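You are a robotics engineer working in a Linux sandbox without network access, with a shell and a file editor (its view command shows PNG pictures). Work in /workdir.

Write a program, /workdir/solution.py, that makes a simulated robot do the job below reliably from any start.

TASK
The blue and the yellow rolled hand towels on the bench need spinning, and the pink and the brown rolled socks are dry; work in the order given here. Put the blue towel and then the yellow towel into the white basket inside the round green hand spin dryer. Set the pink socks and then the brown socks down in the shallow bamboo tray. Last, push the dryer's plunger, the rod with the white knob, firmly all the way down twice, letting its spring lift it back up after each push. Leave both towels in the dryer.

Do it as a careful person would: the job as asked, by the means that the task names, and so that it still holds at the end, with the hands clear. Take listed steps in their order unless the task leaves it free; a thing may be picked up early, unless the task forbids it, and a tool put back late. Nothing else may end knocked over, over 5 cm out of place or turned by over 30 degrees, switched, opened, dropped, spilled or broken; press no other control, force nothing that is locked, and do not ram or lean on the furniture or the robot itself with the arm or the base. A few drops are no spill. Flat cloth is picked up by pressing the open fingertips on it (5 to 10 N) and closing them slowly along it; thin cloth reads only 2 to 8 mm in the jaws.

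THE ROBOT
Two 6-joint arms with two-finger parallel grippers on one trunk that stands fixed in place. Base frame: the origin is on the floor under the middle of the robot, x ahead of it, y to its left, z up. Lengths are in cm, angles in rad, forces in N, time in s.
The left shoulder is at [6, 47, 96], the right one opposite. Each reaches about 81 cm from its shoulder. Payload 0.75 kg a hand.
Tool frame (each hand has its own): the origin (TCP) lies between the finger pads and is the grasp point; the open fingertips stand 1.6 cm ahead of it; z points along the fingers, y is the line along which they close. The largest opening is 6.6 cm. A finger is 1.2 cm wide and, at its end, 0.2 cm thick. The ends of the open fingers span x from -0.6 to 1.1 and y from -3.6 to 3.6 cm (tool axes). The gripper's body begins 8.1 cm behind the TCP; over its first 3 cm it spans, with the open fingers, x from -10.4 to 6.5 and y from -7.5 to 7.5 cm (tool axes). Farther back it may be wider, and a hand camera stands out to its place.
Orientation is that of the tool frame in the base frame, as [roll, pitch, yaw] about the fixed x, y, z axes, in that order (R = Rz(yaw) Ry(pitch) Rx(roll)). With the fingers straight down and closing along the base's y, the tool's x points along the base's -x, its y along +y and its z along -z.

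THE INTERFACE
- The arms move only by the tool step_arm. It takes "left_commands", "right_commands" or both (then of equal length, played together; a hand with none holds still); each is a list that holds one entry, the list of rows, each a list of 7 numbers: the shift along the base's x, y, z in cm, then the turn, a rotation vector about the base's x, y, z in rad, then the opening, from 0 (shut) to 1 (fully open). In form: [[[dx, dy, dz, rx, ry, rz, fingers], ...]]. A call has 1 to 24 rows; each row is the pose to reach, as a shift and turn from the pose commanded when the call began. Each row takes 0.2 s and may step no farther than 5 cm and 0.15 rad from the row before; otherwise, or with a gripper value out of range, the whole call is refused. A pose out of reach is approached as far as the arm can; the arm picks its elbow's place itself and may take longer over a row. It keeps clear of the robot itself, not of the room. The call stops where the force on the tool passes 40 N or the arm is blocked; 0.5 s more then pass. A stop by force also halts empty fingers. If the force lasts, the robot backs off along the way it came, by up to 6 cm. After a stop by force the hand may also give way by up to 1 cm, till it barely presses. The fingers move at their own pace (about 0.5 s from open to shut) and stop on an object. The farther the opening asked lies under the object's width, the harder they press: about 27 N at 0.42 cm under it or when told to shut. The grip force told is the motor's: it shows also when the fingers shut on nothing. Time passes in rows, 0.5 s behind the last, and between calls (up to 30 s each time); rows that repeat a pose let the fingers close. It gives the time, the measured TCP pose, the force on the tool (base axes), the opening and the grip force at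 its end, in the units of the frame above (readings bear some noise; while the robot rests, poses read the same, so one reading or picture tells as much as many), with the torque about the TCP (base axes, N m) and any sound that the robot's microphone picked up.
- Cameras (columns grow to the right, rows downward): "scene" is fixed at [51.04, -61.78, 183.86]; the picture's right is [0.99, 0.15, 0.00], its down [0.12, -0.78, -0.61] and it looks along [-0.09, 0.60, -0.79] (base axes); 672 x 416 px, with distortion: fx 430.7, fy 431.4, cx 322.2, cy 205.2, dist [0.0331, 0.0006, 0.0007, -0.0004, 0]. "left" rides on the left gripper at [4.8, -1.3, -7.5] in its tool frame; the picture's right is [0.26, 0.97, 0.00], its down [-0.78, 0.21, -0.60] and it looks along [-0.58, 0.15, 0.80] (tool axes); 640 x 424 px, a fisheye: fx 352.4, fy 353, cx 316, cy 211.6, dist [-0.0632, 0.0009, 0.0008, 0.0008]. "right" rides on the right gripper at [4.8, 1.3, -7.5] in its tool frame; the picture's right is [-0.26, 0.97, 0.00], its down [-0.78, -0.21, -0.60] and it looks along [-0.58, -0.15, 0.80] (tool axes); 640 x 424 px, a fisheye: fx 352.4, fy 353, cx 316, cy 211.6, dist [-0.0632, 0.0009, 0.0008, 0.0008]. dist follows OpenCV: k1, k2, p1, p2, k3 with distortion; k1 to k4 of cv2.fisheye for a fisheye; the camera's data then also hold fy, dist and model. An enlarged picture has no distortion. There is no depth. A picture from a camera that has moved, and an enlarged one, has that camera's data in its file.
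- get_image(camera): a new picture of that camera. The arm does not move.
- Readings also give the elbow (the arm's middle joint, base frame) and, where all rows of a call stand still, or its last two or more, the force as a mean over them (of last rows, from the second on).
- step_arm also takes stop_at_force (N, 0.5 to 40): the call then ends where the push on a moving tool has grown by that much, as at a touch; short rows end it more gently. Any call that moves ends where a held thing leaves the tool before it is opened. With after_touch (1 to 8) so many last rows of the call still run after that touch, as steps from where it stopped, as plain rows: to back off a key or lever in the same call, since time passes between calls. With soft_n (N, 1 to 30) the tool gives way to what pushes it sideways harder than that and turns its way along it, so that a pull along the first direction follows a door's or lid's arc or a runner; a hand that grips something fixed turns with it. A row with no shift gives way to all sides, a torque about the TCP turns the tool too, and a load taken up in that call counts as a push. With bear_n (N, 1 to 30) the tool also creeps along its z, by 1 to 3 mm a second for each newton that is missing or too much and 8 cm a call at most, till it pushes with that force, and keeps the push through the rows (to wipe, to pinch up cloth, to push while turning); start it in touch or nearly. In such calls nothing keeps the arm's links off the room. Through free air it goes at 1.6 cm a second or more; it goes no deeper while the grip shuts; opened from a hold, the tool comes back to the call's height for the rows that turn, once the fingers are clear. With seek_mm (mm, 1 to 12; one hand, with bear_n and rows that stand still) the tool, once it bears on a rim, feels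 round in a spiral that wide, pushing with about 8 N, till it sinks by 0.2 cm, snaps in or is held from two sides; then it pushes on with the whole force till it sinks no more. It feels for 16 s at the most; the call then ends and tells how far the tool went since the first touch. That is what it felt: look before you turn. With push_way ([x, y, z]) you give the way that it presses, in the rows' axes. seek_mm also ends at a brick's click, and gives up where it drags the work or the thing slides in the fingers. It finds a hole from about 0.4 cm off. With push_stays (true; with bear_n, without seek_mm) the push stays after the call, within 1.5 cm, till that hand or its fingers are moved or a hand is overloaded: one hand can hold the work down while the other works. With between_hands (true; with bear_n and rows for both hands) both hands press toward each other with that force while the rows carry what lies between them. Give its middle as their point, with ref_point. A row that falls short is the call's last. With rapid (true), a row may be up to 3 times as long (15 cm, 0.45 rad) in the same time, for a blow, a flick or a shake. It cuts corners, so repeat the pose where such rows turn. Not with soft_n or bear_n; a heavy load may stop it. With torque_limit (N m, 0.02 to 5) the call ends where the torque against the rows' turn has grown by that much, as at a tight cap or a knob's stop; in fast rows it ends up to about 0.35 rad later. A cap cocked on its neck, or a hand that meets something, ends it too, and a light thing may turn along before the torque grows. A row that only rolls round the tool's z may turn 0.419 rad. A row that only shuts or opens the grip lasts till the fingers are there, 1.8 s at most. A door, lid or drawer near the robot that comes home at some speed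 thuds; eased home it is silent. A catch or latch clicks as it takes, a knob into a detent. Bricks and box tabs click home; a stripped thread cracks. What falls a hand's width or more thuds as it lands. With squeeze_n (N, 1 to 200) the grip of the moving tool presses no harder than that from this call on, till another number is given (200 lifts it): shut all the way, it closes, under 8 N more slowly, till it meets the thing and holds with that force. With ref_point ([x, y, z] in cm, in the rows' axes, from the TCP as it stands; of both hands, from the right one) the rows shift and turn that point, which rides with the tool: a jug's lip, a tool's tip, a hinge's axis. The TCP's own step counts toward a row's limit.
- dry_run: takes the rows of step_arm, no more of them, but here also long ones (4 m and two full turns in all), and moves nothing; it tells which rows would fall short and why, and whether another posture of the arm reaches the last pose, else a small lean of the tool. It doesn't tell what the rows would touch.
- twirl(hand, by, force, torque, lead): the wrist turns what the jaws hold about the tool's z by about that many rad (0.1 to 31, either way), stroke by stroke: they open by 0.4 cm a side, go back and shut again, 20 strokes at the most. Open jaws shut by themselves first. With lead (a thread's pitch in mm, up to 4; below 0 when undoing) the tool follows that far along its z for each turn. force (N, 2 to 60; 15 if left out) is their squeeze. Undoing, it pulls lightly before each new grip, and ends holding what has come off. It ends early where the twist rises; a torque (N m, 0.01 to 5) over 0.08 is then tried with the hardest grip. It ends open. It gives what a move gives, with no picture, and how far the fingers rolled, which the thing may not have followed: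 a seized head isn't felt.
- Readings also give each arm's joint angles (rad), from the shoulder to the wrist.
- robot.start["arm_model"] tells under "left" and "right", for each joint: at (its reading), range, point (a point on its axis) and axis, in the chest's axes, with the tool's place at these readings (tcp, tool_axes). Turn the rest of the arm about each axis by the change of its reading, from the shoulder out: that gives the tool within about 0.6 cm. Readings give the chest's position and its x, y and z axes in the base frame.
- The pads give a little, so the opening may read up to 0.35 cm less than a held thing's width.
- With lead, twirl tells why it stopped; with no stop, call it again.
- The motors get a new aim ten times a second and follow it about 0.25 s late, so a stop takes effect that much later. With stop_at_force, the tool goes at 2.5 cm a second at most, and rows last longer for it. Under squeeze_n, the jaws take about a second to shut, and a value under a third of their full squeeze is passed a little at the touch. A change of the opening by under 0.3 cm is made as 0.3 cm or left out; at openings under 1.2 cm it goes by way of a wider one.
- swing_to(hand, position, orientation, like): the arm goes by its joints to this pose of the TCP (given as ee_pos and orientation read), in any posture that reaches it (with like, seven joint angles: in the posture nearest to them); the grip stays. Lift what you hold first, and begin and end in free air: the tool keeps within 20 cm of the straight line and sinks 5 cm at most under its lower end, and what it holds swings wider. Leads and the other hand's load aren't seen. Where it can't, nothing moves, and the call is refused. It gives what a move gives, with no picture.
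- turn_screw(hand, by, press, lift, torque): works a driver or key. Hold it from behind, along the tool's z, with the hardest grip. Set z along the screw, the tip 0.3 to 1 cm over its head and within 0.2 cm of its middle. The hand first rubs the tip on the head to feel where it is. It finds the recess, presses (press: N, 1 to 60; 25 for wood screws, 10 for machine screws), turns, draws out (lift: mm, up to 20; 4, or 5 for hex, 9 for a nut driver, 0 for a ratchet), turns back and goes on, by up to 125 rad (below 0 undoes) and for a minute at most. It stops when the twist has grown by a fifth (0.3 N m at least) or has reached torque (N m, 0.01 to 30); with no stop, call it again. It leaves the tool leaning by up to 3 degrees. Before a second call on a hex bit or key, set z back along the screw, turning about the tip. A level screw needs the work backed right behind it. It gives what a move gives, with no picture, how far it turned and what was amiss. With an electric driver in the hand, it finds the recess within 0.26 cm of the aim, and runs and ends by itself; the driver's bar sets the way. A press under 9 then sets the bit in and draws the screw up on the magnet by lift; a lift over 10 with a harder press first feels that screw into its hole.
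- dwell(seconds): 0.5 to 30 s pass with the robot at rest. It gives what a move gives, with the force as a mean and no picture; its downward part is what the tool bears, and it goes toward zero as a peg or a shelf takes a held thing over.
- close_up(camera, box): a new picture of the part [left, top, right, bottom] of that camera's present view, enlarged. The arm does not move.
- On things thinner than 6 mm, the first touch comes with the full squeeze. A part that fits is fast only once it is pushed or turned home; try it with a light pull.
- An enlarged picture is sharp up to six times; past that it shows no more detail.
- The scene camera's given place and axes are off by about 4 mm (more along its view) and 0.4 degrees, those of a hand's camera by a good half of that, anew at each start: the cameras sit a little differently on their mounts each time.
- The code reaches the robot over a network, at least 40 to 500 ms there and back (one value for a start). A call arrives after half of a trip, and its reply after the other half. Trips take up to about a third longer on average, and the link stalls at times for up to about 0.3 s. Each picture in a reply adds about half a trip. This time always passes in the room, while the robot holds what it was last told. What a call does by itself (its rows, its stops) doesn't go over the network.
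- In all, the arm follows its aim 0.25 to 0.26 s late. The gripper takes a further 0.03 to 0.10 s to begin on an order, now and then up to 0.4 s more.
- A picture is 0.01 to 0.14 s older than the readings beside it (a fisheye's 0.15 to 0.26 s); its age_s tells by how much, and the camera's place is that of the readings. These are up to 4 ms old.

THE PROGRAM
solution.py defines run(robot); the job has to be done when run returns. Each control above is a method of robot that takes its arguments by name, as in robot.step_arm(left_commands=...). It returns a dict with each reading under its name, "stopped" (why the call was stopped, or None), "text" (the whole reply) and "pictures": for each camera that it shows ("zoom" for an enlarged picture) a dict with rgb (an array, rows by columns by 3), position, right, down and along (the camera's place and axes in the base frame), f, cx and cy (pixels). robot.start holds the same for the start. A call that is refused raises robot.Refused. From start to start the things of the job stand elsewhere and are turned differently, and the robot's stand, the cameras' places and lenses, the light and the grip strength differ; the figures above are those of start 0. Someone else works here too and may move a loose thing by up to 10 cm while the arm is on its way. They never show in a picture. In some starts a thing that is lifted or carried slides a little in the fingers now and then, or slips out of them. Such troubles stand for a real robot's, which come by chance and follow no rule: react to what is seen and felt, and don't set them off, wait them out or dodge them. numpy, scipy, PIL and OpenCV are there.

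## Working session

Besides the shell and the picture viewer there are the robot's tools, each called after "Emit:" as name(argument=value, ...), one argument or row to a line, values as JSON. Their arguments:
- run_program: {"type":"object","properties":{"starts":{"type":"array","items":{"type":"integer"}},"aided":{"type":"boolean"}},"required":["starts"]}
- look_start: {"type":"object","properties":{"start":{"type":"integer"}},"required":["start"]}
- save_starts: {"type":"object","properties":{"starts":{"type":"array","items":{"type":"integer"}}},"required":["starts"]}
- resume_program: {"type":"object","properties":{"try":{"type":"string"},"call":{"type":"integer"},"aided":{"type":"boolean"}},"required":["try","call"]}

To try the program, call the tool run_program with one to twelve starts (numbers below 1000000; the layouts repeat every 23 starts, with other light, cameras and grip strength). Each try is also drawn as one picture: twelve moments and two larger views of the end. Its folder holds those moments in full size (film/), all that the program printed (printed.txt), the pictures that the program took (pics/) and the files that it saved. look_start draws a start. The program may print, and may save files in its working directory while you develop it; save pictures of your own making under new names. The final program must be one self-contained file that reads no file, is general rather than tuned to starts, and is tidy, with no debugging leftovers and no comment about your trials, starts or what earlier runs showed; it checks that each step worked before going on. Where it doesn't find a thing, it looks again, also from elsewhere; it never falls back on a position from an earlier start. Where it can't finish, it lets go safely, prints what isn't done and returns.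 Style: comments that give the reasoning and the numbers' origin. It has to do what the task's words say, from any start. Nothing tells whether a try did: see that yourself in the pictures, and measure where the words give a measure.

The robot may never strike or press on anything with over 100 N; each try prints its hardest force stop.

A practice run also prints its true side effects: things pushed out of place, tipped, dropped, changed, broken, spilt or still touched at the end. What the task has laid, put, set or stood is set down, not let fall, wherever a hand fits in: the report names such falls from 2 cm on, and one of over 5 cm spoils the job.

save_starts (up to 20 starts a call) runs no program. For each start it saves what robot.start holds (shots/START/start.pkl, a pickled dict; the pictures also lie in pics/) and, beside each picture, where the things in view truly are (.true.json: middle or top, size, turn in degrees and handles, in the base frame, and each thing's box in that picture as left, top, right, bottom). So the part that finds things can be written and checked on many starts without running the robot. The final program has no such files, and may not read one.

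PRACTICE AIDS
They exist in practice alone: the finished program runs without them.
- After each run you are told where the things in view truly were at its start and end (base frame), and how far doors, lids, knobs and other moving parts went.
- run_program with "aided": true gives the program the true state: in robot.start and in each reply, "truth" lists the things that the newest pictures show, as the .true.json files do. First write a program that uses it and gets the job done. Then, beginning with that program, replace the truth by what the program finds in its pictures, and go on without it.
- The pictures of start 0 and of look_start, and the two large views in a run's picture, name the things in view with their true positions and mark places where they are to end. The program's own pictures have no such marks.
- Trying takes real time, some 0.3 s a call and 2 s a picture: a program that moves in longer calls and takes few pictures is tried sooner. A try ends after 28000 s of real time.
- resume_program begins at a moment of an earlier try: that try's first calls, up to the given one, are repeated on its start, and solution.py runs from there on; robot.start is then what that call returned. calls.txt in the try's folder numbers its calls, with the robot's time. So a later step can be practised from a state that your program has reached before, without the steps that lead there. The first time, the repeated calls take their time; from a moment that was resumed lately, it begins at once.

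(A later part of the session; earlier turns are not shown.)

```bash
cd /workdir/dev; sed -n 900,1330p ../solution.py
```

```text
    def poses(self, x, y, yaw, lean, pitch):
        position, axes = self.hold._replace(pitch=pitch).tool_pose(self.centre(x, y) + UP * 0.3, about(2, yaw), lean)
        # A leaning hand that rose straight up would roll the roll away with its lower finger.
        return (position, axes), (position - 4 * (axes @ about(1, -pitch))[..., 2], axes)

    def cost(self, x, y, yaw, lean, pitch):
        down, above = self.poses(x, y, yaw, lean, pitch)
        rigid, light, _ = self.obstacles.gaps(roll_spheres(self.centre(x, y), heading(yaw), self.radius, self.half),
                                              self.radius)
        pivoting = pitch - self.hold.pitch
        return (np.maximum(*(self.body.cost_at(*pose, self.obstacles, WORKING_ROOM) for pose in (down, above)))
                + lack(rigid, 1.2, 1) + lack(light, 1.5, 2)
                + 2 * lean ** 2 + 5 * pivoting ** 2 + 30 * beyond(pivoting, 0.45))

    def best(self, cost, reach, further_bounds, near, count):
        """The plan of least `cost`, which takes the five variables above and further ones."""
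        values, total = minimise(cost, [(-reach, reach), (-reach, reach), ANY_ANGLE, (-0.6, 0.6), (-1.0, 1.0),
                                        *further_bounds], near, count)
        down, above = self.poses(*values[:5])
        return SimpleNamespace(cost=total, values=values, pose=down, above=above,
                               roll=Cylinder(self.centre(*values[:2]), heading(values[2]), self.radius, self.half))


def plan_release(arm, colour, hold, site, obstacles, near=None):
    """Where and how to lay a held roll down within a site; the first of a pair leaves a place beside it."""
    laying = Laying(arm, colour, hold, site.middle, obstacles)

    def cost(x, y, yaw, lean, pitch, next_lean):
        total = laying.cost(x, y, yaw, lean, pitch)
        if site.empty:
            across = y * np.cos(yaw) - x * np.sin(yaw)
            beside = laying.cost(x + 2 * across * np.sin(yaw), y - 2 * across * np.cos(yaw), yaw, next_lean, pitch)
            total = (total + beside) / 2 + 4 * np.maximum(laying.radius + 1.1 - np.abs(across), 0) ** 2
        return total + 0.02 * (x ** 2 + y ** 2)

    return laying.best(cost, site.reach, [(-0.6, 0.6)], near, 4000)


def plan_relay(giver, taker, colour, hold, site, obstacles, near=None):
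    """Where on the bench one hand can lay a held roll down so that the `taker` gets a good grasp on it."""
    laying = Laying(giver, colour, hold, site.middle, obstacles)
    grasping = Grasping(taker, laying.radius, obstacles)

    def cost(x, y, yaw, lean, pitch, flip, taker_lean, offset, taker_pitch):
        centre = laying.centre(x, y)
        total = (laying.cost(x, y, yaw, lean, pitch)
                 + grasping.cost(centre, yaw + np.pi * (flip > 0), 0, taker_lean, offset, 0.2, taker_pitch))
        # The roll may land a little off.
        light = obstacles.gaps(roll_spheres(centre, heading(yaw), laying.radius, laying.half), laying.radius)[1]
        return total + lack(light, 3.0, 0.5) + (colour in TOWELS) * cramping(offset, taker_pitch)

    return laying.best(cost, site.reach, [(-1, 1), (-0.6, 0.6), (-3, 3), (-1.0, 1.0)], near, 12000)


def plan_entry(arm, release, height, obstacles):
    """A pose at about this height over the place of release, turned as little from it as the reach allows."""
    body = arm.body()

    def pose(x, y, z, rx, ry):
        return (np.stack([x, y, z], -1) + [*release.pose[0][:2], height],
                about(0, rx) @ about(1, ry) @ release.pose[1])

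    def cost(x, y, z, rx, ry):
        return (body.cost_at(*pose(x, y, z, rx, ry), obstacles, HOVERING_ROOM)
                + 0.05 * (x ** 2 + y ** 2) + 0.2 * z ** 2 + 5 * (rx ** 2 + ry ** 2))

    return pose(*minimise(cost, [(-8, 8), (-8, 8), (-2, 5), (-0.9, 0.9), (-0.9, 0.9)], count=1000)[0])


def plan_push(arm, knob_top, obstacles):
    """The tool's axes for pushing the knob down with shut fingers, and how far beside its middle they press.

    At the end of the stroke the fingers stand in the 3.5 cm between the rod and the tub's wall. One that
    came to rest on the rim would feel like the plunger's stop, so they keep more room than elsewhere.
    """
    body = Body(arm, 0.0)

    def pose(yaw, pitch, x, y, height):
        return drawn_back(knob_top + np.stack([x, y, 0 * x + height], -1),
                          about(2, yaw) @ about(0, np.pi) @ about(1, pitch), FINGERTIP)

    def cost(yaw, pitch, x, y):
        over, down = (pose(yaw, pitch, x, y, height) for height in (5, -PLUNGER_TRAVEL))
        joints = body.joints_for(*down)[0]
        rigid = obstacles.gaps(body.centres(joints), body.radii)[0]
        return (sum(body.cost_at(*end, obstacles, WORKING_ROOM) for end in (over, down))
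                + lack(rigid[:, body.part == 1], 2.5, 2) + 6 * pitch ** 2 + (x ** 2 + y ** 2) ** 2
                + 0.1 * ((joints - arm.joints) ** 2).sum(1))

    values, total = minimise(cost, [ANY_ANGLE, (-0.9, 0.9), (-1.1, 1.1), (-1.1, 1.1)], count=2000)
    return SimpleNamespace(cost=total, axes=pose(*values, 0)[1], aside=np.append(values[2:], 0))


def plan_route(body, start, goal, obstacles):
    """Joint angles along a short curve that keeps clear of things, and the deepest overlap on it.

    The curve is the straight one in the joints, bent at its first and its last third.
    """
    def curve(bends, count):
        t = np.linspace(0, 1, count)[:, None]
        return np.clip(start + (goal - start) * t + 6.75 * t * (1 - t) * (
            bends[..., None, :6] * (1 - t) + bends[..., None, 6:] * t),
            np.minimum(JOINT_LOW, start), np.maximum(JOINT_HIGH, start))

    def cost(*bends, count=16):
        joints = curve(np.stack(bends, -1), count)
        lengths = (np.linalg.norm(np.diff(forward(body.side, joints)[0], axis=1), axis=-1)
                   + 5 * np.linalg.norm(np.diff(joints, axis=1), axis=-1))
        crowding = body.crowding(joints, obstacles, TRAVELLING_ROOM)
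        return (lengths * (0.25 + (crowding[:, 1:] + crowding[:, :-1]) / 2)).sum(1) + 3 * np.square(bends).sum(0)

    bends = np.zeros(12)
    if body.crowding(curve(bends, 30), obstacles, TRAVELLING_ROOM).max() > 0.3:
        limits = np.array([0.3, 0.5, 0.6, 0.4, 0.6, 0.4] * 2)
        # The search samples each curve coarsely, so its result has to hold up on finer samples.
        options = np.linspace(0, 1, 5)[:, None] * minimise(cost, np.stack([-limits, limits], 1), count=1000)[0]
        bends = options[cost(*options.T, count=60).argmin()]
    joints = curve(bends, 60)
    gaps = np.min(obstacles.gaps(body.centres(joints), body.radii), axis=(0, 2))
    return joints, max(min(gaps[0], gaps[-1], 0) - gaps.min(), 0)


# ---------------------------------------------------------------- moving

class Setback(Exception):
    """A step didn't work out; the job looks again and tries anew."""


class Link:
    """The robot and its latest readings."""

    def __init__(self, robot):
        self.robot, self.readings = robot, robot.start

    def call(self, control, **arguments):
        try:
            reply = getattr(self.robot, control)(**arguments)
        except self.robot.Refused as refusal:
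            raise Setback(f"{control} was refused: {refusal}") from None
        if "left_width" in reply:
            self.readings = reply
        return reply


# By how much each joint stays behind its command in the way that it moves; fitted to readings in free air.
FRICTION_LAG = np.array([0.0033, 0.018, 0.0075, 0.005, 0.0055, 0.003])
SQUEEZE = 18.0          # two thirds of the full grip: ample for a light roll, and it springs back round


def sag(side, joints):
    """What the command needs on top of the joint angles to carry the arm's weight; from the same fit."""
    reach = np.linalg.norm((forward(side, joints)[2] - SHOULDER[side])[:2])
    return np.array([0, -0.0005 * reach, -0.0056, 0, 0, 0])


class Arm:
    """One arm. Poses are true ones: `shift` and `twist`, found with its camera, lead there from the readings."""

    def __init__(self, link, side):
        self.link, self.side = link, side
        self.shift, self.twist = np.zeros(3), np.eye(3)
        self.home = self.joints
        self.aim = self.home + sag(side, self.home)
        self.way = np.zeros(6)                  # for each joint, -1 to 1: the way that it last moved
        self.opening = self.width
        self.colour = self.hold = None          # the roll in the fingers
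        self.corrections = []                   # joints, shift and twist from earlier looks
        # The straighter the elbow, the larger a force the joints' friction reads as: 30 N at this angle.
        self.easy_bend = 0.92

    @property
    def joints(self):
        # The third reading belongs to no joint, and the left arm counts its rolling joints the other way.
        mirror = -1 if self.side == "left" else 1
        return np.delete(self.link.readings[f"{self.side}_joint angles"], 2) * [mirror, 1, 1, mirror, 1, mirror]

    @property
    def width(self):
        return self.link.readings[f"{self.side}_width"]

    @property
    def force(self):
        return np.linalg.norm(self.link.readings[f"{self.side}_wrist_force"])

    @property
    def pose(self):
        position, axes, _, _ = forward(self.side, self.joints)
        return position + self.shift, self.twist @ axes

    @property
    def at_home(self):
        return np.abs(self.joints - self.home).max() < 0.1

    def body(self):
        return Body(self, self.width, self.hold.load(self.colour) if self.colour else None)

    def recall_correction(self):
        """The readings' error depends on the posture, so the looks from like postures tell most about it."""
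        joints, shifts, twists = zip(*self.corrections)
        weights = (0.2 + ((np.array(joints) - self.joints)[:, :5] ** 2).sum(1)) ** -2
        self.shift = np.average(shifts, 0, weights)
        self.twist = Rotation.from_matrix(twists).mean(weights).as_matrix()

    def send(self, aims, **options):
        """Command these joint angles, one in each row."""
        for rows in np.array_split(aims, -(-len(aims) // 23)):
            start, start_axes, _, _ = forward(self.side, self.aim)
            positions, axes, _, _ = forward(self.side, rows)
            commands = np.column_stack([positions - start, turn_between(start_axes, axes),
                                        np.full(len(rows), min(self.opening / OPENING, 1.0))])
            stopped = self.link.call("step_arm", **{f"{self.side}_commands": [commands.tolist()]}, **options)["stopped"]
            self.aim = self.joints if stopped else rows[-1]
            if stopped:
                if self.joints[2] < self.easy_bend:
                    self.easy_bend = min(self.easy_bend + 0.1, 1.2)
                raise Setback(stopped)

    def follow(self, path, pace):
        """Go along finely spaced joint angles at `pace` cm a row, aiming ahead by what the soft joints lag."""
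        unexplained = self.aim - self.joints - sag(self.side, self.joints) - FRICTION_LAG * self.way
        aims = [self.aim]
        for before, joints in zip(path, path[1:]):
            self.way = np.clip(self.way + (joints - before) / 0.003, -1, 1)
            # What the lag had beyond its model is taken to hold nearby only.
            fading = np.exp(-((joints - path[0]) ** 2).sum())
            aims.append(joints + sag(self.side, joints) + FRICTION_LAG * self.way + fading * unexplained)
        aims = np.clip(aims, JOINT_LOW - 0.1, JOINT_HIGH + [0.1, 0.05, 0.1, 0.1, 0.07, 0.1])
        positions, axes, _, _ = forward(self.side, aims)
        rows = np.append(0, np.cumsum(np.maximum(np.linalg.norm(np.diff(positions, axis=0), axis=1) / pace,
                                                 np.linalg.norm(turn_between(axes[:-1], axes[1:]), axis=1) / 0.13)))
        marks = np.linspace(0, rows[-1], int(rows[-1]) + 2)[1:]
        self.send(np.column_stack([np.interp(marks, rows, angles) for angles in aims.T]))

    def travel(self, goal, obstacles, pace=3.5):
        """Go to these joint angles round what is in the way."""
        path, overlap = plan_route(self.body(), self.joints, goal, obstacles)
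        if overlap > 0.8:
            raise Setback(f"the {self.side} arm has no free way")
        self.follow(path, pace)

    def joints_at(self, pose):
        joints, excess = self.body().joints_for(*pose)
        if excess.max() > 2:
            raise Setback(f"the {self.side} arm can't reach there")
        return np.clip(joints, JOINT_LOW, JOINT_HIGH)

    def travel_to(self, pose, obstacles, pace=3.5):
        self.travel(self.joints_at(pose), obstacles, pace)

    def move_to(self, pose, pace=1.5):
        """Go straight to a pose nearby."""
        (start, start_axes), (position, axes) = self.pose, pose
        t = np.linspace(0, 1, 12)[:, None]
        path = self.joints_at((start + t * (position - start), turn(t * turn_between(start_axes, axes)) @ start_axes))
        path[0] = self.joints
        self.follow(path, pace)

    def settle_at(self, pose, within):
        """Go straight there, and make up for what the joints' friction has left."""
        for _ in range(3):
            self.move_to(pose, 1.2)
            if np.linalg.norm(self.pose[0] - pose[0]) < within:
                return True
        return False

    def press_down(self, distance, pace):
        """Lower the command evenly, whatever the hand meets."""
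        position, axes, _, _ = forward(self.side, self.aim)
        drops = np.linspace(0, distance, int(np.ceil(distance / pace)) + 1)[1:, None]
        self.send(inverse(self.side, position - UP * drops, axes)[0])

    def set_fingers(self, opening):
        self.opening = opening
        self.send(self.aim[None], squeeze_n=SQUEEZE)


# ---------------------------------------------------------------- what is known about the bench

# How far a hand may truly be from where it is thought to be. At first this includes
# the scene camera's error, since all places are kept in that camera's terms.
Doubt = namedtuple("Doubt", "shift turn")
FIRST_DOUBT, NEW_POSTURE_DOUBT, SAME_POSTURE_DOUBT = Doubt(1.5, 0.06), Doubt(0.6, 0.04), Doubt(0.3, 0.015)
HOLDING_DOUBT = Doubt(0.5, 0.02)        # a held roll leaves too little of the picture for a large correction
BEARINGS = np.radians(np.arange(360.0))
# Evidence for the tray: it scores 5 to 8 in full view; one of its sides and some grain score about 3 at most.
TRAY_FOUND, TRAY_CONFIRMED = 4.0, 3.0


def apart(first, second):
    return np.linalg.norm((first - second)[:2])


def well_seen(point, camera):
    """From afar and at a flat angle, a hand's camera can't tell how far off a thing is."""
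    distance = np.linalg.norm(point - camera)
    return distance < 20 or distance < min(60, 2.4 * (camera[2] - point[2]))


class Bench:
    """Where the things are, kept up to date from the pictures."""

    def __init__(self, link, arms):
        self.link, self.arms = link, arms
        self.overview = self.tub = self.tray = self.between = None
        self.tones = {camera: [] for camera in ("scene", *SIDES)}
        self.plunger_votes = np.zeros(len(BEARINGS))
        self.rolls, self.unsure = {}, {"tray", *ROLL_SIZE}

    @property
    def plunger_bearing(self):
        return BEARINGS[self.plunger_votes.argmax()]

    @property
    def plunger_found(self):
        """Whether the best bearing leads all others by as much as one plain view of the housing gives."""
        elsewhere = np.cos(BEARINGS - self.plunger_bearing) < np.cos(0.45)
        return self.plunger_votes.max() > self.plunger_votes[elsewhere].max() + 1

    @property
    def knob_top(self):
        return np.append(self.tub.centre[:2], KNOB_TOP) + PLUNGER_OFFSET * heading(self.plunger_bearing)

    @property
    def tray_middle(self):
        return np.append(self.tray[:2], TRAY_FLOOR)

    @property
    def basket_middle(self):
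        return np.append(self.tub.centre[:2], BASKET_FLOOR)

    def loose_colours(self):
        return [colour for colour in ROLL_SIZE if all(arm.colour != colour for arm in self.arms)]

    def obstacles(self, arm=None, without=None, knob=True):
        """What stands in the way; with an arm given, the other arm too unless it is at home."""
        others = [other for other in self.arms if arm not in (None, other) and not other.at_home]
        spheres = (others[0].body().centres(others[0].joints), others[0].body().radii) if others else None
        # A finger may brush a roll that lies in the basket or the tray, so such a roll counts as thinner.
        rolls = [Cylinder(roll.centre, roll.axis, roll.radius - 0.7 * self.in_place(colour), roll.half)
                 for colour, roll in self.rolls.items() if colour in self.loose_colours() and colour != without]
        return Obstacles(self.tub.centre, self.plunger_bearing, self.tray, rolls, spheres, knob)

    def in_place(self, colour):
        if colour in self.unsure or colour not in self.loose_colours():
            return False
        roll = self.rolls[colour]
        if colour in TOWELS:
            return apart(roll.centre, self.tub.centre) < BASKET_RADIUS + 1
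        ends = roll.centre + np.outer([1, -1], roll.half * roll.axis) - self.tray_middle
        return bool((np.abs(ends @ about(2, self.tray[2]))[:, :2] < TRAY_HALF - 0.3).all())

    def site(self, colour):
        """Where this roll belongs."""
        pair, middle, reach = (TOWELS, self.basket_middle, 5.5) if colour in TOWELS else (SOCKS, self.tray_middle, 6.5)
        return SimpleNamespace(middle=middle, reach=reach, empty=not any(map(self.in_place, pair)),
                               entry=TUB_TOP + 5 if colour in TOWELS else TRAY_TOP + 10)

    def note_free_stretch(self, front):
        """The bench between tub and tray, from 5.5 cm behind its front edge on."""
        middle = np.array([front + 5.5 + 12, (self.tub.centre[1] + self.tray[1]) / 2, BENCH_Z])
        self.between = SimpleNamespace(middle=middle, reach=12, empty=False, entry=BENCH_Z + 11)

    def picture(self, camera, **box):
        reply = self.link.call("close_up" if box else "get_image", camera=camera, **box)
        return Picture(reply["pictures"]["zoom" if box else camera], self.tones[camera], self.tub)

    def scene_picture(self, middle=None, span=0):
        """A new picture from the fixed camera; enlarged to a square of the bench, if one is given."""
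        if middle is None:
            self.overview = self.picture("scene")
            return self.overview
        corners = self.overview.project(middle + span * np.array([[1, 1, 0], [1, -1, 0], [-1, 1, 0], [-1, -1, 0]]))
        box = np.concatenate([corners.min(0), corners.max(0)]).clip(0, np.tile(self.overview.size, 2))
        return self.picture("scene", box=box.round().tolist())

    def hand_picture(self, arm):
        picture = self.picture(arm.side)
        position, axes, _, _ = forward(arm.side, arm.joints)
        picture.hide_fingers(position, axes, arm.width)
        picture.shift(position, arm.shift, Rotation.from_matrix(arm.twist).as_rotvec())
        return picture

    def note_tub(self, picture):
        tub, share = find_tub(picture)
        if tub is not None and (self.tub is None or (share > 0.4 and apart(tub.centre, self.tub.centre) > 2)):
            self.unsure.update(colour for colour in TOWELS if self.in_place(colour))
            self.tub = tub
            self.doubt_plunger()
            self.note_plunger(picture)

    def doubt_plunger(self):
        """Keep the plunger's bearing as a guess only, which the next good view overrules."""
        self.plunger_votes = 0.2 * np.maximum(self.plunger_votes - self.plunger_votes.max(), -1)

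    def note_plunger(self, picture):
        self.plunger_votes += plunger_agreement(picture, self.tub, BEARINGS)

    def note_tray(self, picture, middle=None, span=25):
        """Look for the tray around its last place, or around `middle`; a new place needs the stronger evidence."""
        tray, evidence = find_tray(picture, self.tray if middle is None else middle, span)
        moved = self.tray is None or apart(tray, self.tray) > 3
        if evidence > (TRAY_FOUND if moved else TRAY_CONFIRMED):
            if moved:
                self.unsure.update([colour for colour in SOCKS if self.in_place(colour)])
            self.tray = tray
            self.unsure.discard("tray")

    def sight_rolls(self, picture):
        """The rolls in a picture. One whose place is sure may have been moved by 10 cm, if it shows clearly."""
        sightings = {}
        for colour in self.loose_colours():
            known = self.rolls.get(colour)
            seen = find_roll(picture, colour, self.tub, known)
            if seen and (colour in self.unsure or apart(seen.roll.centre, known.centre) < (14 if seen.clear else 4.5)):
                sightings[colour] = seen
        return sightings

    def note_rolls(self, picture, sightings, placed):
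        """Take over the places measured in a picture, and doubt those that show bare bench."""
        for colour in self.loose_colours():
            known = self.rolls.get(colour)
            if colour in placed:
                if sightings[colour].clear:
                    self.unsure.discard(colour)
                if sightings[colour].clear or colour in self.unsure or apart(placed[colour].centre, known.centre) < 2.5:
                    self.rolls[colour] = placed[colour]
            elif colour not in sightings and colour not in self.unsure:
                if picture.sample(picture.masks["wood"], known.core()).all():
                    self.unsure.add(colour)
```

```bash
cd /workdir/dev; sed -n 1330,1800p ../solution.py
```

```text
    def glance(self):
        """Check with the scene camera whether someone has moved anything."""
        picture = self.scene_picture((self.basket_middle + self.tray_middle) / 2, 42)
        self.note_tub(picture)
        sightings = self.sight_rolls(picture)
        # A hand's camera measures better, so only what is new is taken from this one.
        self.note_rolls(picture, sightings, {
            colour: seen.roll for colour, seen in sightings.items()
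            if colour in self.unsure or apart(seen.roll.centre, self.rolls[colour].centre) > 3})
        return picture

    def look(self, arm, doubt=NEW_POSTURE_DOUBT, target=None):
        """Take a hand's picture, and correct the hand's pose and the rolls' places by it.
        The `target` is a roll that the hand points at, so it is measured from any angle."""
        if not arm.corrections:
            doubt = FIRST_DOUBT
        elif doubt != SAME_POSTURE_DOUBT:
            arm.recall_correction()
        picture, pivot = self.hand_picture(arm), arm.pose[0]
        sightings = {colour: seen for colour, seen in self.sight_rolls(picture).items()
                     if colour == target or well_seen(seen.roll.centre, picture.origin)}
        marks = {colour: roll for colour, roll in self.rolls.items() if colour not in self.unsure}
        offset, twist, placed = register(picture, pivot, self.tub, marks, sightings, doubt)
        arm.shift, arm.twist = arm.shift + offset, turn(twist) @ arm.twist
        picture.shift(pivot, offset, twist)
        if not arm.colour:
            arm.corrections.append((arm.joints, arm.shift, arm.twist))
            self.note_plunger(picture)
        self.note_rolls(picture, sightings, placed)
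        return picture


# ---------------------------------------------------------------- the job

ATTEMPTS = 7
# In cm a row. The basket makes about 7 turns for each cm of the stroke, so this gives some 300 turns
# a minute. From 380 on, a towel would roll up the flaring wall and could fly out.
PUSH_PACE = 0.32


def cheapest(arms, planner, *arguments):
    """The arm for which the planner finds the plan of least cost, and that plan."""
    return min(((arm, planner(arm, *arguments)) for arm in arms), key=lambda option: option[1].cost)


class Job:
    def __init__(self, robot):
        self.link = Link(robot)
        self.arms = [Arm(self.link, side) for side in SIDES]
        self.bench = Bench(self.link, self.arms)
        self.views = []             # what was looked at lately, and along which ray
        self.wariness = {}          # for each arm, a factor on a grasp's cost that grows when one misses
        self.shifts = self.pushes = 0
        # The arm that best lays the present roll in its place, and the cost of passing the roll to it.
        self.taker, self.relay_cost, self.relayed = None, RELAY_COST, np.inf

    def other(self, arm):
        return self.arms[1 - self.arms.index(arm)]

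    def holder(self):
        return next((arm for arm in self.arms if arm.colour), None)

    def go_home(self, arm):
        if not arm.at_home:
            arm.travel(arm.home, self.bench.obstacles(arm))

    def travel(self, arm, pose):
        """Bring a hand to a pose, with the other arm out of the way."""
        self.go_home(self.other(arm))
        if not arm.colour:
            arm.opening = OPENING
        arm.travel_to(pose, self.bench.obstacles(arm))

    def inspect(self, target, arm=None):
        """Look at a place from above, with the given arm or the better placed one, from a new direction."""
        tried = [ray for place, ray in self.views if apart(place, target) < 8]
        arms = [arm] if arm else self.arms
        arm, view = cheapest(arms, plan_view, target, self.bench.tub, self.bench.obstacles(), tried)
        self.views.append((target, view.ray))
        self.travel(arm, view.pose)
        return self.bench.look(arm)

    def survey(self):
        """Find the dryer and the tray; if the scene camera doesn't show them, the hands look round."""
        bench, everywhere = self.bench, np.array([50.0, 15.0, BENCH_Z])

        def pictures():
            yield bench.scene_picture()
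            yield bench.scene_picture(everywhere, 50)
            # At their home height the hands pass over all that stands on the bench.
            for swing in (0.0, 0.5, 0.9, 0.0):
                for arm in self.arms:
                    inward = np.array([-swing * np.sign(SHOULDER[arm.side][1]), 0, 0, 0, 0, 0])
                    arm.follow(np.linspace(arm.joints, arm.home + inward, 20), 3.5)
                    yield bench.hand_picture(arm)
                yield bench.scene_picture(everywhere, 50)

        for picture in pictures():
            bench.note_tub(picture)
            if "tray" in bench.unsure:
                bench.note_tray(picture, everywhere, 45)
            if bench.tub is not None and "tray" not in bench.unsure:
                picture = bench.glance()
                bench.note_plunger(picture)
                bench.note_free_stretch(find_front(picture, bench.tub, bench.tray))
                return
        raise Setback("the dryer or the tray is nowhere to be seen")

    def locate_plunger(self):
        """The tub may hide the plunger from the scene camera; then a hand looks at its likeliest place."""
        for _ in range(4):
            if not self.bench.plunger_found:
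                self.inspect(self.bench.knob_top)

    def locate_tray(self):
        """Make sure of the tray's place: by the scene camera, else from above, else by a new survey."""
        bench = self.bench
        bench.note_tray(bench.scene_picture(bench.tray_middle, 26))
        for _ in range(2):
            if "tray" in bench.unsure:
                bench.note_tray(self.inspect(bench.tray_middle))
        if "tray" in bench.unsure:
            for arm in self.arms:
                self.go_home(arm)
            self.survey()

    def locate(self, colour):
        """Make sure of a roll's place: by the scene camera, else from above its last place and all over the bench."""
        bench = self.bench
        bench.glance()
        between = bench.between.middle
        places = [None, None, between, bench.basket_middle, None, bench.tray_middle - [15, 0, 0],
                  between + [15, 0, 0], None, between - [15, 0, 0]]
        for place in places:
            if colour not in bench.unsure:
                return
            if place is not None or colour in bench.rolls:
                self.inspect(bench.rolls[colour].centre if place is None else place)
        if colour in bench.unsure:
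            raise Setback(f"the {colour} roll is nowhere to be seen")

    def check_in(self, arm):
        """Before an arm first goes near anything, its camera finds out where the hand truly is.
        Tells whether that was done just now."""
        if arm.corrections:
            return False
        tub, tray = self.bench.basket_middle, self.bench.tray_middle
        target = tub + UP * 10 if arm.side == "right" else (tub + 2 * tray) / 3 - [8, 0, 0]
        self.inspect(target, arm)
        return True

    def laying_cost(self, arm, colour, hold=Hold(0.0, 0.2, 0.0)):
        """What it would cost this arm to lay the roll down where it belongs."""
        return plan_release(arm, colour, hold, self.bench.site(colour), self.bench.obstacles(without=colour)).cost

    def grasp_for(self, arm, colour, way, near=None):
        return plan_grasp(arm, self.bench.rolls[colour], self.bench.obstacles(without=colour), way,
                          colour in TOWELS and arm is self.taker, near)

    def choose_grasp(self, colour):
        """The arm and grasp that bring the roll to its place best, if need be by way of a second grasp."""
        roll = self.bench.rolls[colour]
        laying = {arm: self.laying_cost(arm, colour) for arm in self.arms}
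        self.taker = min(laying, key=laying.get)
        if laying[self.taker] > HOPELESS:
            raise Setback(f"no hand reaches the {colour} roll's place")
        self.relayed = self.relay_cost + laying[self.taker]
        grasps = [(arm, self.grasp_for(arm, colour, bearing(roll.axis) + flip))
                  for arm in self.arms for flip in (0, np.pi)]
        grasps.sort(key=lambda option: option[1].cost)
        best, least = grasps[0], np.inf
        for arm, grasp in grasps:
            # Of two like grasps, the one that needs less turning of the wrist is quicker.
            total = (self.wariness[arm] * grasp.cost
                     + 0.1 * abs(arm.body().joints_for(*grasp.pose)[0][5] - arm.joints[5]))
            if grasp.cost < HOPELESS and total + laying[self.taker] < least:
                direct = self.laying_cost(arm, colour, grasp.hold) if laying[arm] < self.relayed else np.inf
                if total + min(direct, self.relayed) < least:
                    best, least = (arm, grasp), total + min(direct, self.relayed)
        return best

    def look_again(self, arm, colour, doubt):
        """Measure a roll that the hand is about to touch; gives how far it is from where it was thought to be."""
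        before = self.bench.rolls[colour]
        picture = self.bench.look(arm, doubt, colour)
        roll = self.bench.rolls[colour]
        if roll is before:
            # If no outline fits, a patch of its colour has at least to cover the place where it lay and end there.
            # A fifth of a roll's length is what a grasp can stand.
            shares = [outline_shares(picture, roll, patch) for patch, _ in picture.blobs(colour)[:3]]
            if not any(seen > 0.3 and max(bare, spill) < 0.2 for seen, bare, spill, _ in shares):
                self.bench.unsure.add(colour)
                raise Setback(f"the {colour} roll is no longer there")
        if apart(roll.centre, before.centre) > 3 or abs(roll.axis @ before.axis) < 0.9:
            raise Setback(f"the {colour} roll lies otherwise than planned")
        # Along its axis, a roll's place is both less well seen and of less matter.
        moved = roll.centre - before.centre
        return np.linalg.norm(moved - 0.6 * (moved @ roll.axis) * roll.axis)

    def rake(self, colour):
        """Draw a roll nearer that is too far off for a sure grasp; tell whether there was a way."""
        bench = self.bench
        arm, plan = cheapest(self.arms, plan_rake, bench.rolls[colour], bench.obstacles(without=colour))
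        if plan.cost > HOPELESS:
            return False
        self.check_in(arm)
        self.travel(arm, plan.hover)
        for doubt in (NEW_POSTURE_DOUBT, SAME_POSTURE_DOUBT):
            self.look_again(arm, colour, doubt)
        plan = plan_rake(arm, bench.rolls[colour], bench.obstacles(without=colour), plan.values)
        arm.opening = RAKING_WIDTH
        bench.unsure.add(colour)
        arm.settle_at(plan.above, 0.7)
        arm.settle_at(plan.start, 0.5)
        arm.move_to(plan.end, 1.0)
        arm.move_to((plan.end[0] + UP * 6, plan.end[1]))
        return True

    def pick(self, colour, arm, grasp):
        self.travel(arm, grasp.hover)
        # The hand looks from there and again with its fingertips 1 cm from the roll, until two looks agree.
        for looks in range(5):
            error = self.look_again(arm, colour, SAME_POSTURE_DOUBT if looks else NEW_POSTURE_DOUBT)
            grasp = self.grasp_for(arm, colour, grasp.way, grasp.values)
            if grasp.cost > HOPELESS:
                raise Setback(f"the {colour} roll has no room for the fingers")
            if looks and error < 0.6:
                break
            arm.move_to(grasp.poised)
        else:
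            raise Setback(f"the {colour} roll doesn't lie still")
        try:
            self.close_on(colour, arm, grasp)
        except Setback:
            self.wariness[arm] *= 3
            raise

    def close_on(self, colour, arm, grasp):
        """Bring the open fingers round the roll, shut them and lift it."""
        if apart(arm.pose[0], grasp.poised[0]) > 0.6:
            arm.move_to(grasp.poised)
        if not arm.settle_at(grasp.pose, 0.5) and np.linalg.norm(arm.pose[0] - grasp.pose[0]) > 1.2:
            raise Setback(f"the fingers don't get round the {colour} roll")
        if np.linalg.norm(grasp.shut[0] - grasp.pose[0]) > 0.4:
            # Sprung lightly against the bench, the lower finger stays there while the upper one comes down.
            arm.move_to(grasp.shut)
        arm.colour, arm.hold = colour, grasp.hold
        arm.set_fingers(0.0)
        self.check_hold(arm)
        arm.move_to(grasp.hover, 2.0)
        self.check_hold(arm)

    def check_hold(self, arm):
        """Squeezed, a roll keeps a third of its width at least; empty fingers shut all the way."""
        if arm.colour and arm.width < 0.2 * ROLL_SIZE[arm.colour][0]:
            colour, arm.colour = arm.colour, None
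            self.bench.rolls[colour] = lying_roll(colour, arm.pose[0], bearing(arm.pose[1][:, 0]))
            self.bench.unsure.add(colour)
            raise Setback(f"the {colour} roll isn't in the fingers")

    def lay_down(self, arm, release):
        """Lower the held roll onto its floor, open there, and rise clear of it."""
        colour = arm.colour
        if release.cost > HOPELESS:
            raise Setback(f"the place for the {colour} roll isn't free")
        arm.travel_to(release.above, self.bench.obstacles(arm), 2.0)
        self.check_hold(arm)
        if not arm.settle_at(release.pose, 0.6) and arm.pose[0][2] > release.pose[0][2] + 1.5:
            raise Setback(f"something is in the {colour} roll's way")
        arm.set_fingers(release_width(colour))
        arm.colour, self.bench.rolls[colour] = None, release.roll
        arm.move_to(release.above)

    def put_down(self, arm):
        """Lay the held roll where it belongs; where this grasp is too awkward for that, on the bench for a new one."""
        bench, colour = self.bench, arm.colour
        site = bench.site(colour)
        release = plan_release(arm, colour, arm.hold, site, bench.obstacles())
        if release.cost > min(self.relayed, HOPELESS):
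            relay = plan_relay(arm, self.taker, colour, arm.hold, bench.between, bench.obstacles())
            if relay.cost < HOPELESS and min(self.relayed + relay.cost, HOPELESS) < release.cost:
                self.travel(arm, plan_entry(arm, relay, bench.between.entry, bench.obstacles()))
                self.check_hold(arm)
                bench.glance()
                bench.look(arm, HOLDING_DOUBT)
                relay = plan_relay(arm, self.taker, colour, arm.hold, bench.between, bench.obstacles(), relay.values)
                self.lay_down(arm, relay)
                self.relay_cost *= 4
                return
        if release.cost > HOPELESS:
            raise Setback(f"the {arm.side} hand can't lay the {colour} roll down")
        self.travel(arm, plan_entry(arm, release, site.entry, bench.obstacles()))
        self.check_hold(arm)
        picture = bench.glance()
        if colour in SOCKS:
            bench.note_tray(picture)
        bench.look(arm, HOLDING_DOUBT)
        if apart(bench.site(colour).middle, site.middle) > 3:
            raise Setback(f"the {colour} roll's place has been moved")
        self.lay_down(arm, plan_release(arm, colour, arm.hold, bench.site(colour), bench.obstacles(), release.values))
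        # The roll counts as put away only once it, and the tray round a sock, have been seen anew.
        bench.unsure.add(colour)
        if colour in TOWELS:
            arm.travel_to(plan_entry(arm, release, site.entry, bench.obstacles()), bench.obstacles(arm), 2.5)
            self.inspect(site.middle, arm)
        else:
            bench.unsure.add("tray")
            bench.note_tray(self.inspect(site.middle, arm))

    def needs_shifting(self, colour):
        """Whether the first towel has landed so that no hand lays the second one beside it well; twice at most.
        Laying one on the other won't do: the spin would stand the upper one on end and throw it out."""
        first, second = TOWELS
        if colour != first or self.bench.in_place(second) or self.shifts == 2:
            return False
        crowded = min(self.laying_cost(arm, second) for arm in self.arms) > AWKWARD
        self.shifts += crowded
        return crowded

    def deliver(self, colour):
        """Carry a roll from wherever it is until it is seen in its place."""
        bench = self.bench
        for rounds in range(8):
            if not self.holder():
                if colour in SOCKS and (not bench.in_place(colour) or "tray" in bench.unsure):
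                    self.locate_tray()
                self.locate(colour)
                if bench.in_place(colour) and not self.needs_shifting(colour):
                    return
                arm, grasp = self.choose_grasp(colour)
                unsafe = grasp.shallow or self.wariness[arm] * grasp.cost > AWKWARD
                if unsafe and rounds < 4 and not bench.in_place(colour) and self.rake(colour):
                    continue
                if grasp.cost > HOPELESS:
                    raise Setback(f"no hand gets round the {colour} roll")
                if self.check_in(arm):
                    arm, grasp = self.choose_grasp(colour)
                self.pick(colour, arm, grasp)
            self.put_down(self.holder())
        raise Setback(f"the {colour} roll doesn't stay in its place")

    def find_knob(self, arm):
        """The knob's top as the hand's camera sees it; it has to be all the way up."""
        picture = self.bench.look(arm)
        line = np.arange(-4, 4.1, 0.25)
        places = self.bench.knob_top + np.stack(np.meshgrid(line, line, 0), -1).reshape(-1, 3)
        scores = knob_agreement(picture, places)
        # From here the raised knob scores over 0.95; 5 cm lower it looks smaller and scores 0.6.
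        if scores.max() < 0.7:
            self.bench.doubt_plunger()
            raise Setback("the plunger's knob isn't seen at its rest")
        return peak(places, scores)

    def push_down(self, arm, spot, axes):
        """One stroke from this spot of the knob's top: down until the plunger's stop halts the hand."""
        touching = drawn_back(spot, axes, FINGERTIP)[0]
        arm.set_fingers(0.0)
        arm.settle_at((touching + UP * 1.2, axes), 0.5)
        depths, forces = [touching[2] - arm.pose[0][2]], [arm.force]
        # The spring holds the soft arm back by 1 to 3 cm, so the first stretch ends well short of the stop.
        step, pace, allowed = PLUNGER_TRAVEL - 1 - depths[0], PUSH_PACE, 36.0
        while len(depths) < 25 and depths[-1] < PLUNGER_TRAVEL + 1.5:
            near_stop = depths[-1] > PLUNGER_TRAVEL - 0.8
            try:
                arm.press_down(step, pace)
            except Setback:
                # A stop by force lets the hand give way, so it is judged by the depth before it.
                if near_stop:
                    return
                allowed -= 4
            depths.append(touching[2] - arm.pose[0][2])
            forces.append(arm.force)
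            # Only the stop holds the hand still for two steps; the arm's stiffness turns these into about 10 N more.
            if near_stop and len(depths) > 2 and depths[-1] - depths[-3] < 0.3 and forces[-1] - forces[-3] > 5:
                return
            step = np.clip(PLUNGER_TRAVEL - 0.6 - depths[-1], 0.5, 1.2)
            # Driving the basket adds about 2 N for each 0.1 cm a row. With a strong spring and the joints'
            # friction, the full pace would pass the 40 N that end a call.
            pace = np.clip((allowed - arm.force) / 20, 0.08, PUSH_PACE)
        raise Setback("the plunger wasn't pushed to its stop")

    def pump(self):
        bench = self.bench
        bench.note_plunger(bench.glance())
        self.locate_plunger()
        arm, plan = cheapest(self.arms, plan_push, bench.knob_top, bench.obstacles(knob=False))
        if plan.cost > HOPELESS:
            raise Setback("no hand reaches the plunger")
        self.check_in(arm)
        self.travel(arm, drawn_back(bench.knob_top + plan.aside + UP * 5, plan.axes, FINGERTIP))
        spot = self.find_knob(arm) + plan.aside
        while self.pushes < 2:
            self.push_down(arm, spot, plan.axes)
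            self.pushes += 1
            arm.settle_at(drawn_back(spot + UP * 5, plan.axes, FINGERTIP), 1.5)
            arm.set_fingers(OPENING)
            spot = self.find_knob(arm) + plan.aside

    def check_after_spin(self):
        """Doubt the place of what has left it. The spin may leave the towels in any posture,
        so it is enough that 10 square cm of a towel's colour show in the basket."""
        bench, missing = self.bench, TOWELS
        bench.glance()
        line = np.arange(-9.0, 10.0)
        inside = bench.basket_middle + [(x, y, 3) for x in line for y in line if np.hypot(x, y) < BASKET_FLOOR_RADIUS]
        for _ in range(3):
            if missing:
                picture = self.inspect(bench.basket_middle)
                missing = [colour for colour in missing if picture.sample(picture.masks[colour], inside).sum() < 10]
        bench.unsure.update(missing)

    def recover(self):
        """After a setback: learn whether a held roll is still there, and draw the hands back."""
        holder = self.holder()
        for arm in sorted(self.arms, key=lambda arm: arm is holder):
            try:
                arm.set_fingers(0.0 if arm.colour else max(arm.opening, 5.2))
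                self.check_hold(arm)
            except Setback as setback:
                print(setback)
            body = arm.body()
            if self.bench.tub is not None and self.bench.tray is not None and not arm.at_home:
                obstacles = self.bench.obstacles(arm)
                ways_out = [arm.pose, drawn_back(*arm.pose, 5), (arm.pose[0] + UP * 5, arm.pose[1])]
                arm.move_to(min(ways_out, key=lambda pose: body.cost_at(*pose, obstacles, HOVERING_ROOM)))

    def persist(self, step, *arguments):
        """Try a step again until it works; tell whether it did."""
        self.views, self.wariness, self.relay_cost = [], dict.fromkeys(self.arms, 1), RELAY_COST
        for attempt in range(ATTEMPTS):
            try:
                if attempt:
                    self.recover()
                step(*arguments)
                return True
            except Setback as setback:
                print(f"{step.__name__} {' '.join(arguments)}: {setback}")
        return False

    def withdraw(self):
        """Lay down on the bench whatever is still held, and bring both hands home."""
        bench, arm = self.bench, self.holder()
        if arm:
            self.go_home(self.other(arm))
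            self.lay_down(arm, plan_release(arm, arm.colour, arm.hold, bench.between, bench.obstacles()))
        for arm in self.arms:
            self.go_home(arm)

    def work(self):
        """Do the steps in their order, and give the first one that failed."""
        bench = self.bench
        if not self.persist(self.survey):
            return "anything: the dryer or the tray wasn't found"
        self.persist(self.locate_plunger)
        # The second round costs nothing unless a roll has been moved since it was put away.
        for colour in 2 * (*TOWELS, *SOCKS):
            if not bench.in_place(colour) and not self.persist(self.deliver, colour):
                return f"putting the {colour} roll away, and all that follows it"
        if not self.persist(self.pump):
            return f"pushing the plunger twice and seeing it rise again (pushes made: {self.pushes})"
        self.persist(self.check_after_spin)
        for colour in ROLL_SIZE:
            if not bench.in_place(colour) and not self.persist(self.deliver, colour):
                return f"putting back the {colour} roll, which has left its place"
        return None


def run(robot):
    job = Job(robot)
    undone = job.work()
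```

```bash
cd /workdir/dev; tail -c 200 src/20_find.py | cat -A | tail -3; head -3 src/30_model.py | cat -A; printf '\n' | cat - src/30_model.py > /tmp/x && cp /tmp/x src/30_model.py; ./build.sh; grep -n -B3 "the arms' geometry" ../solution.py; tail -12 ../solution.py; grep -n "truth\|pickle\|open(" ../solution.py; md5sum ../solution.py
```

```text
(9, 20, 0.5)$
    lines = np.stack(np.meshgrid(xs, np.linspace(tub.centre[1], tray[1] + 8, 50), BENCH_Z), -1)[:, :, 0]$
    return xs[np.argmin(picture.sample(picture.masks["wood"], lines).sum(0) > 3)]$
$
# ---------------------------------------------------------------- the arms' geometry$
$
1804 ../solution.py
550-    return xs[np.argmin(picture.sample(picture.masks["wood"], lines).sum(0) > 3)]
551-
552-
553:# ---------------------------------------------------------------- the arms' geometry
        for colour in ROLL_SIZE:
            if not bench.in_place(colour) and not self.persist(self.deliver, colour):
                return f"putting back the {colour} roll, which has left its place"
        return None


def run(robot):
    job = Job(robot)
    undone = job.work()
    if job.bench.tub is not None and job.bench.tray is not None:
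        job.persist(job.withdraw)
    print(f"Not done: {undone}." if undone else "Done.")
d7df8cca49a6fbd5f0f2e504483dabff  ../solution.py
```

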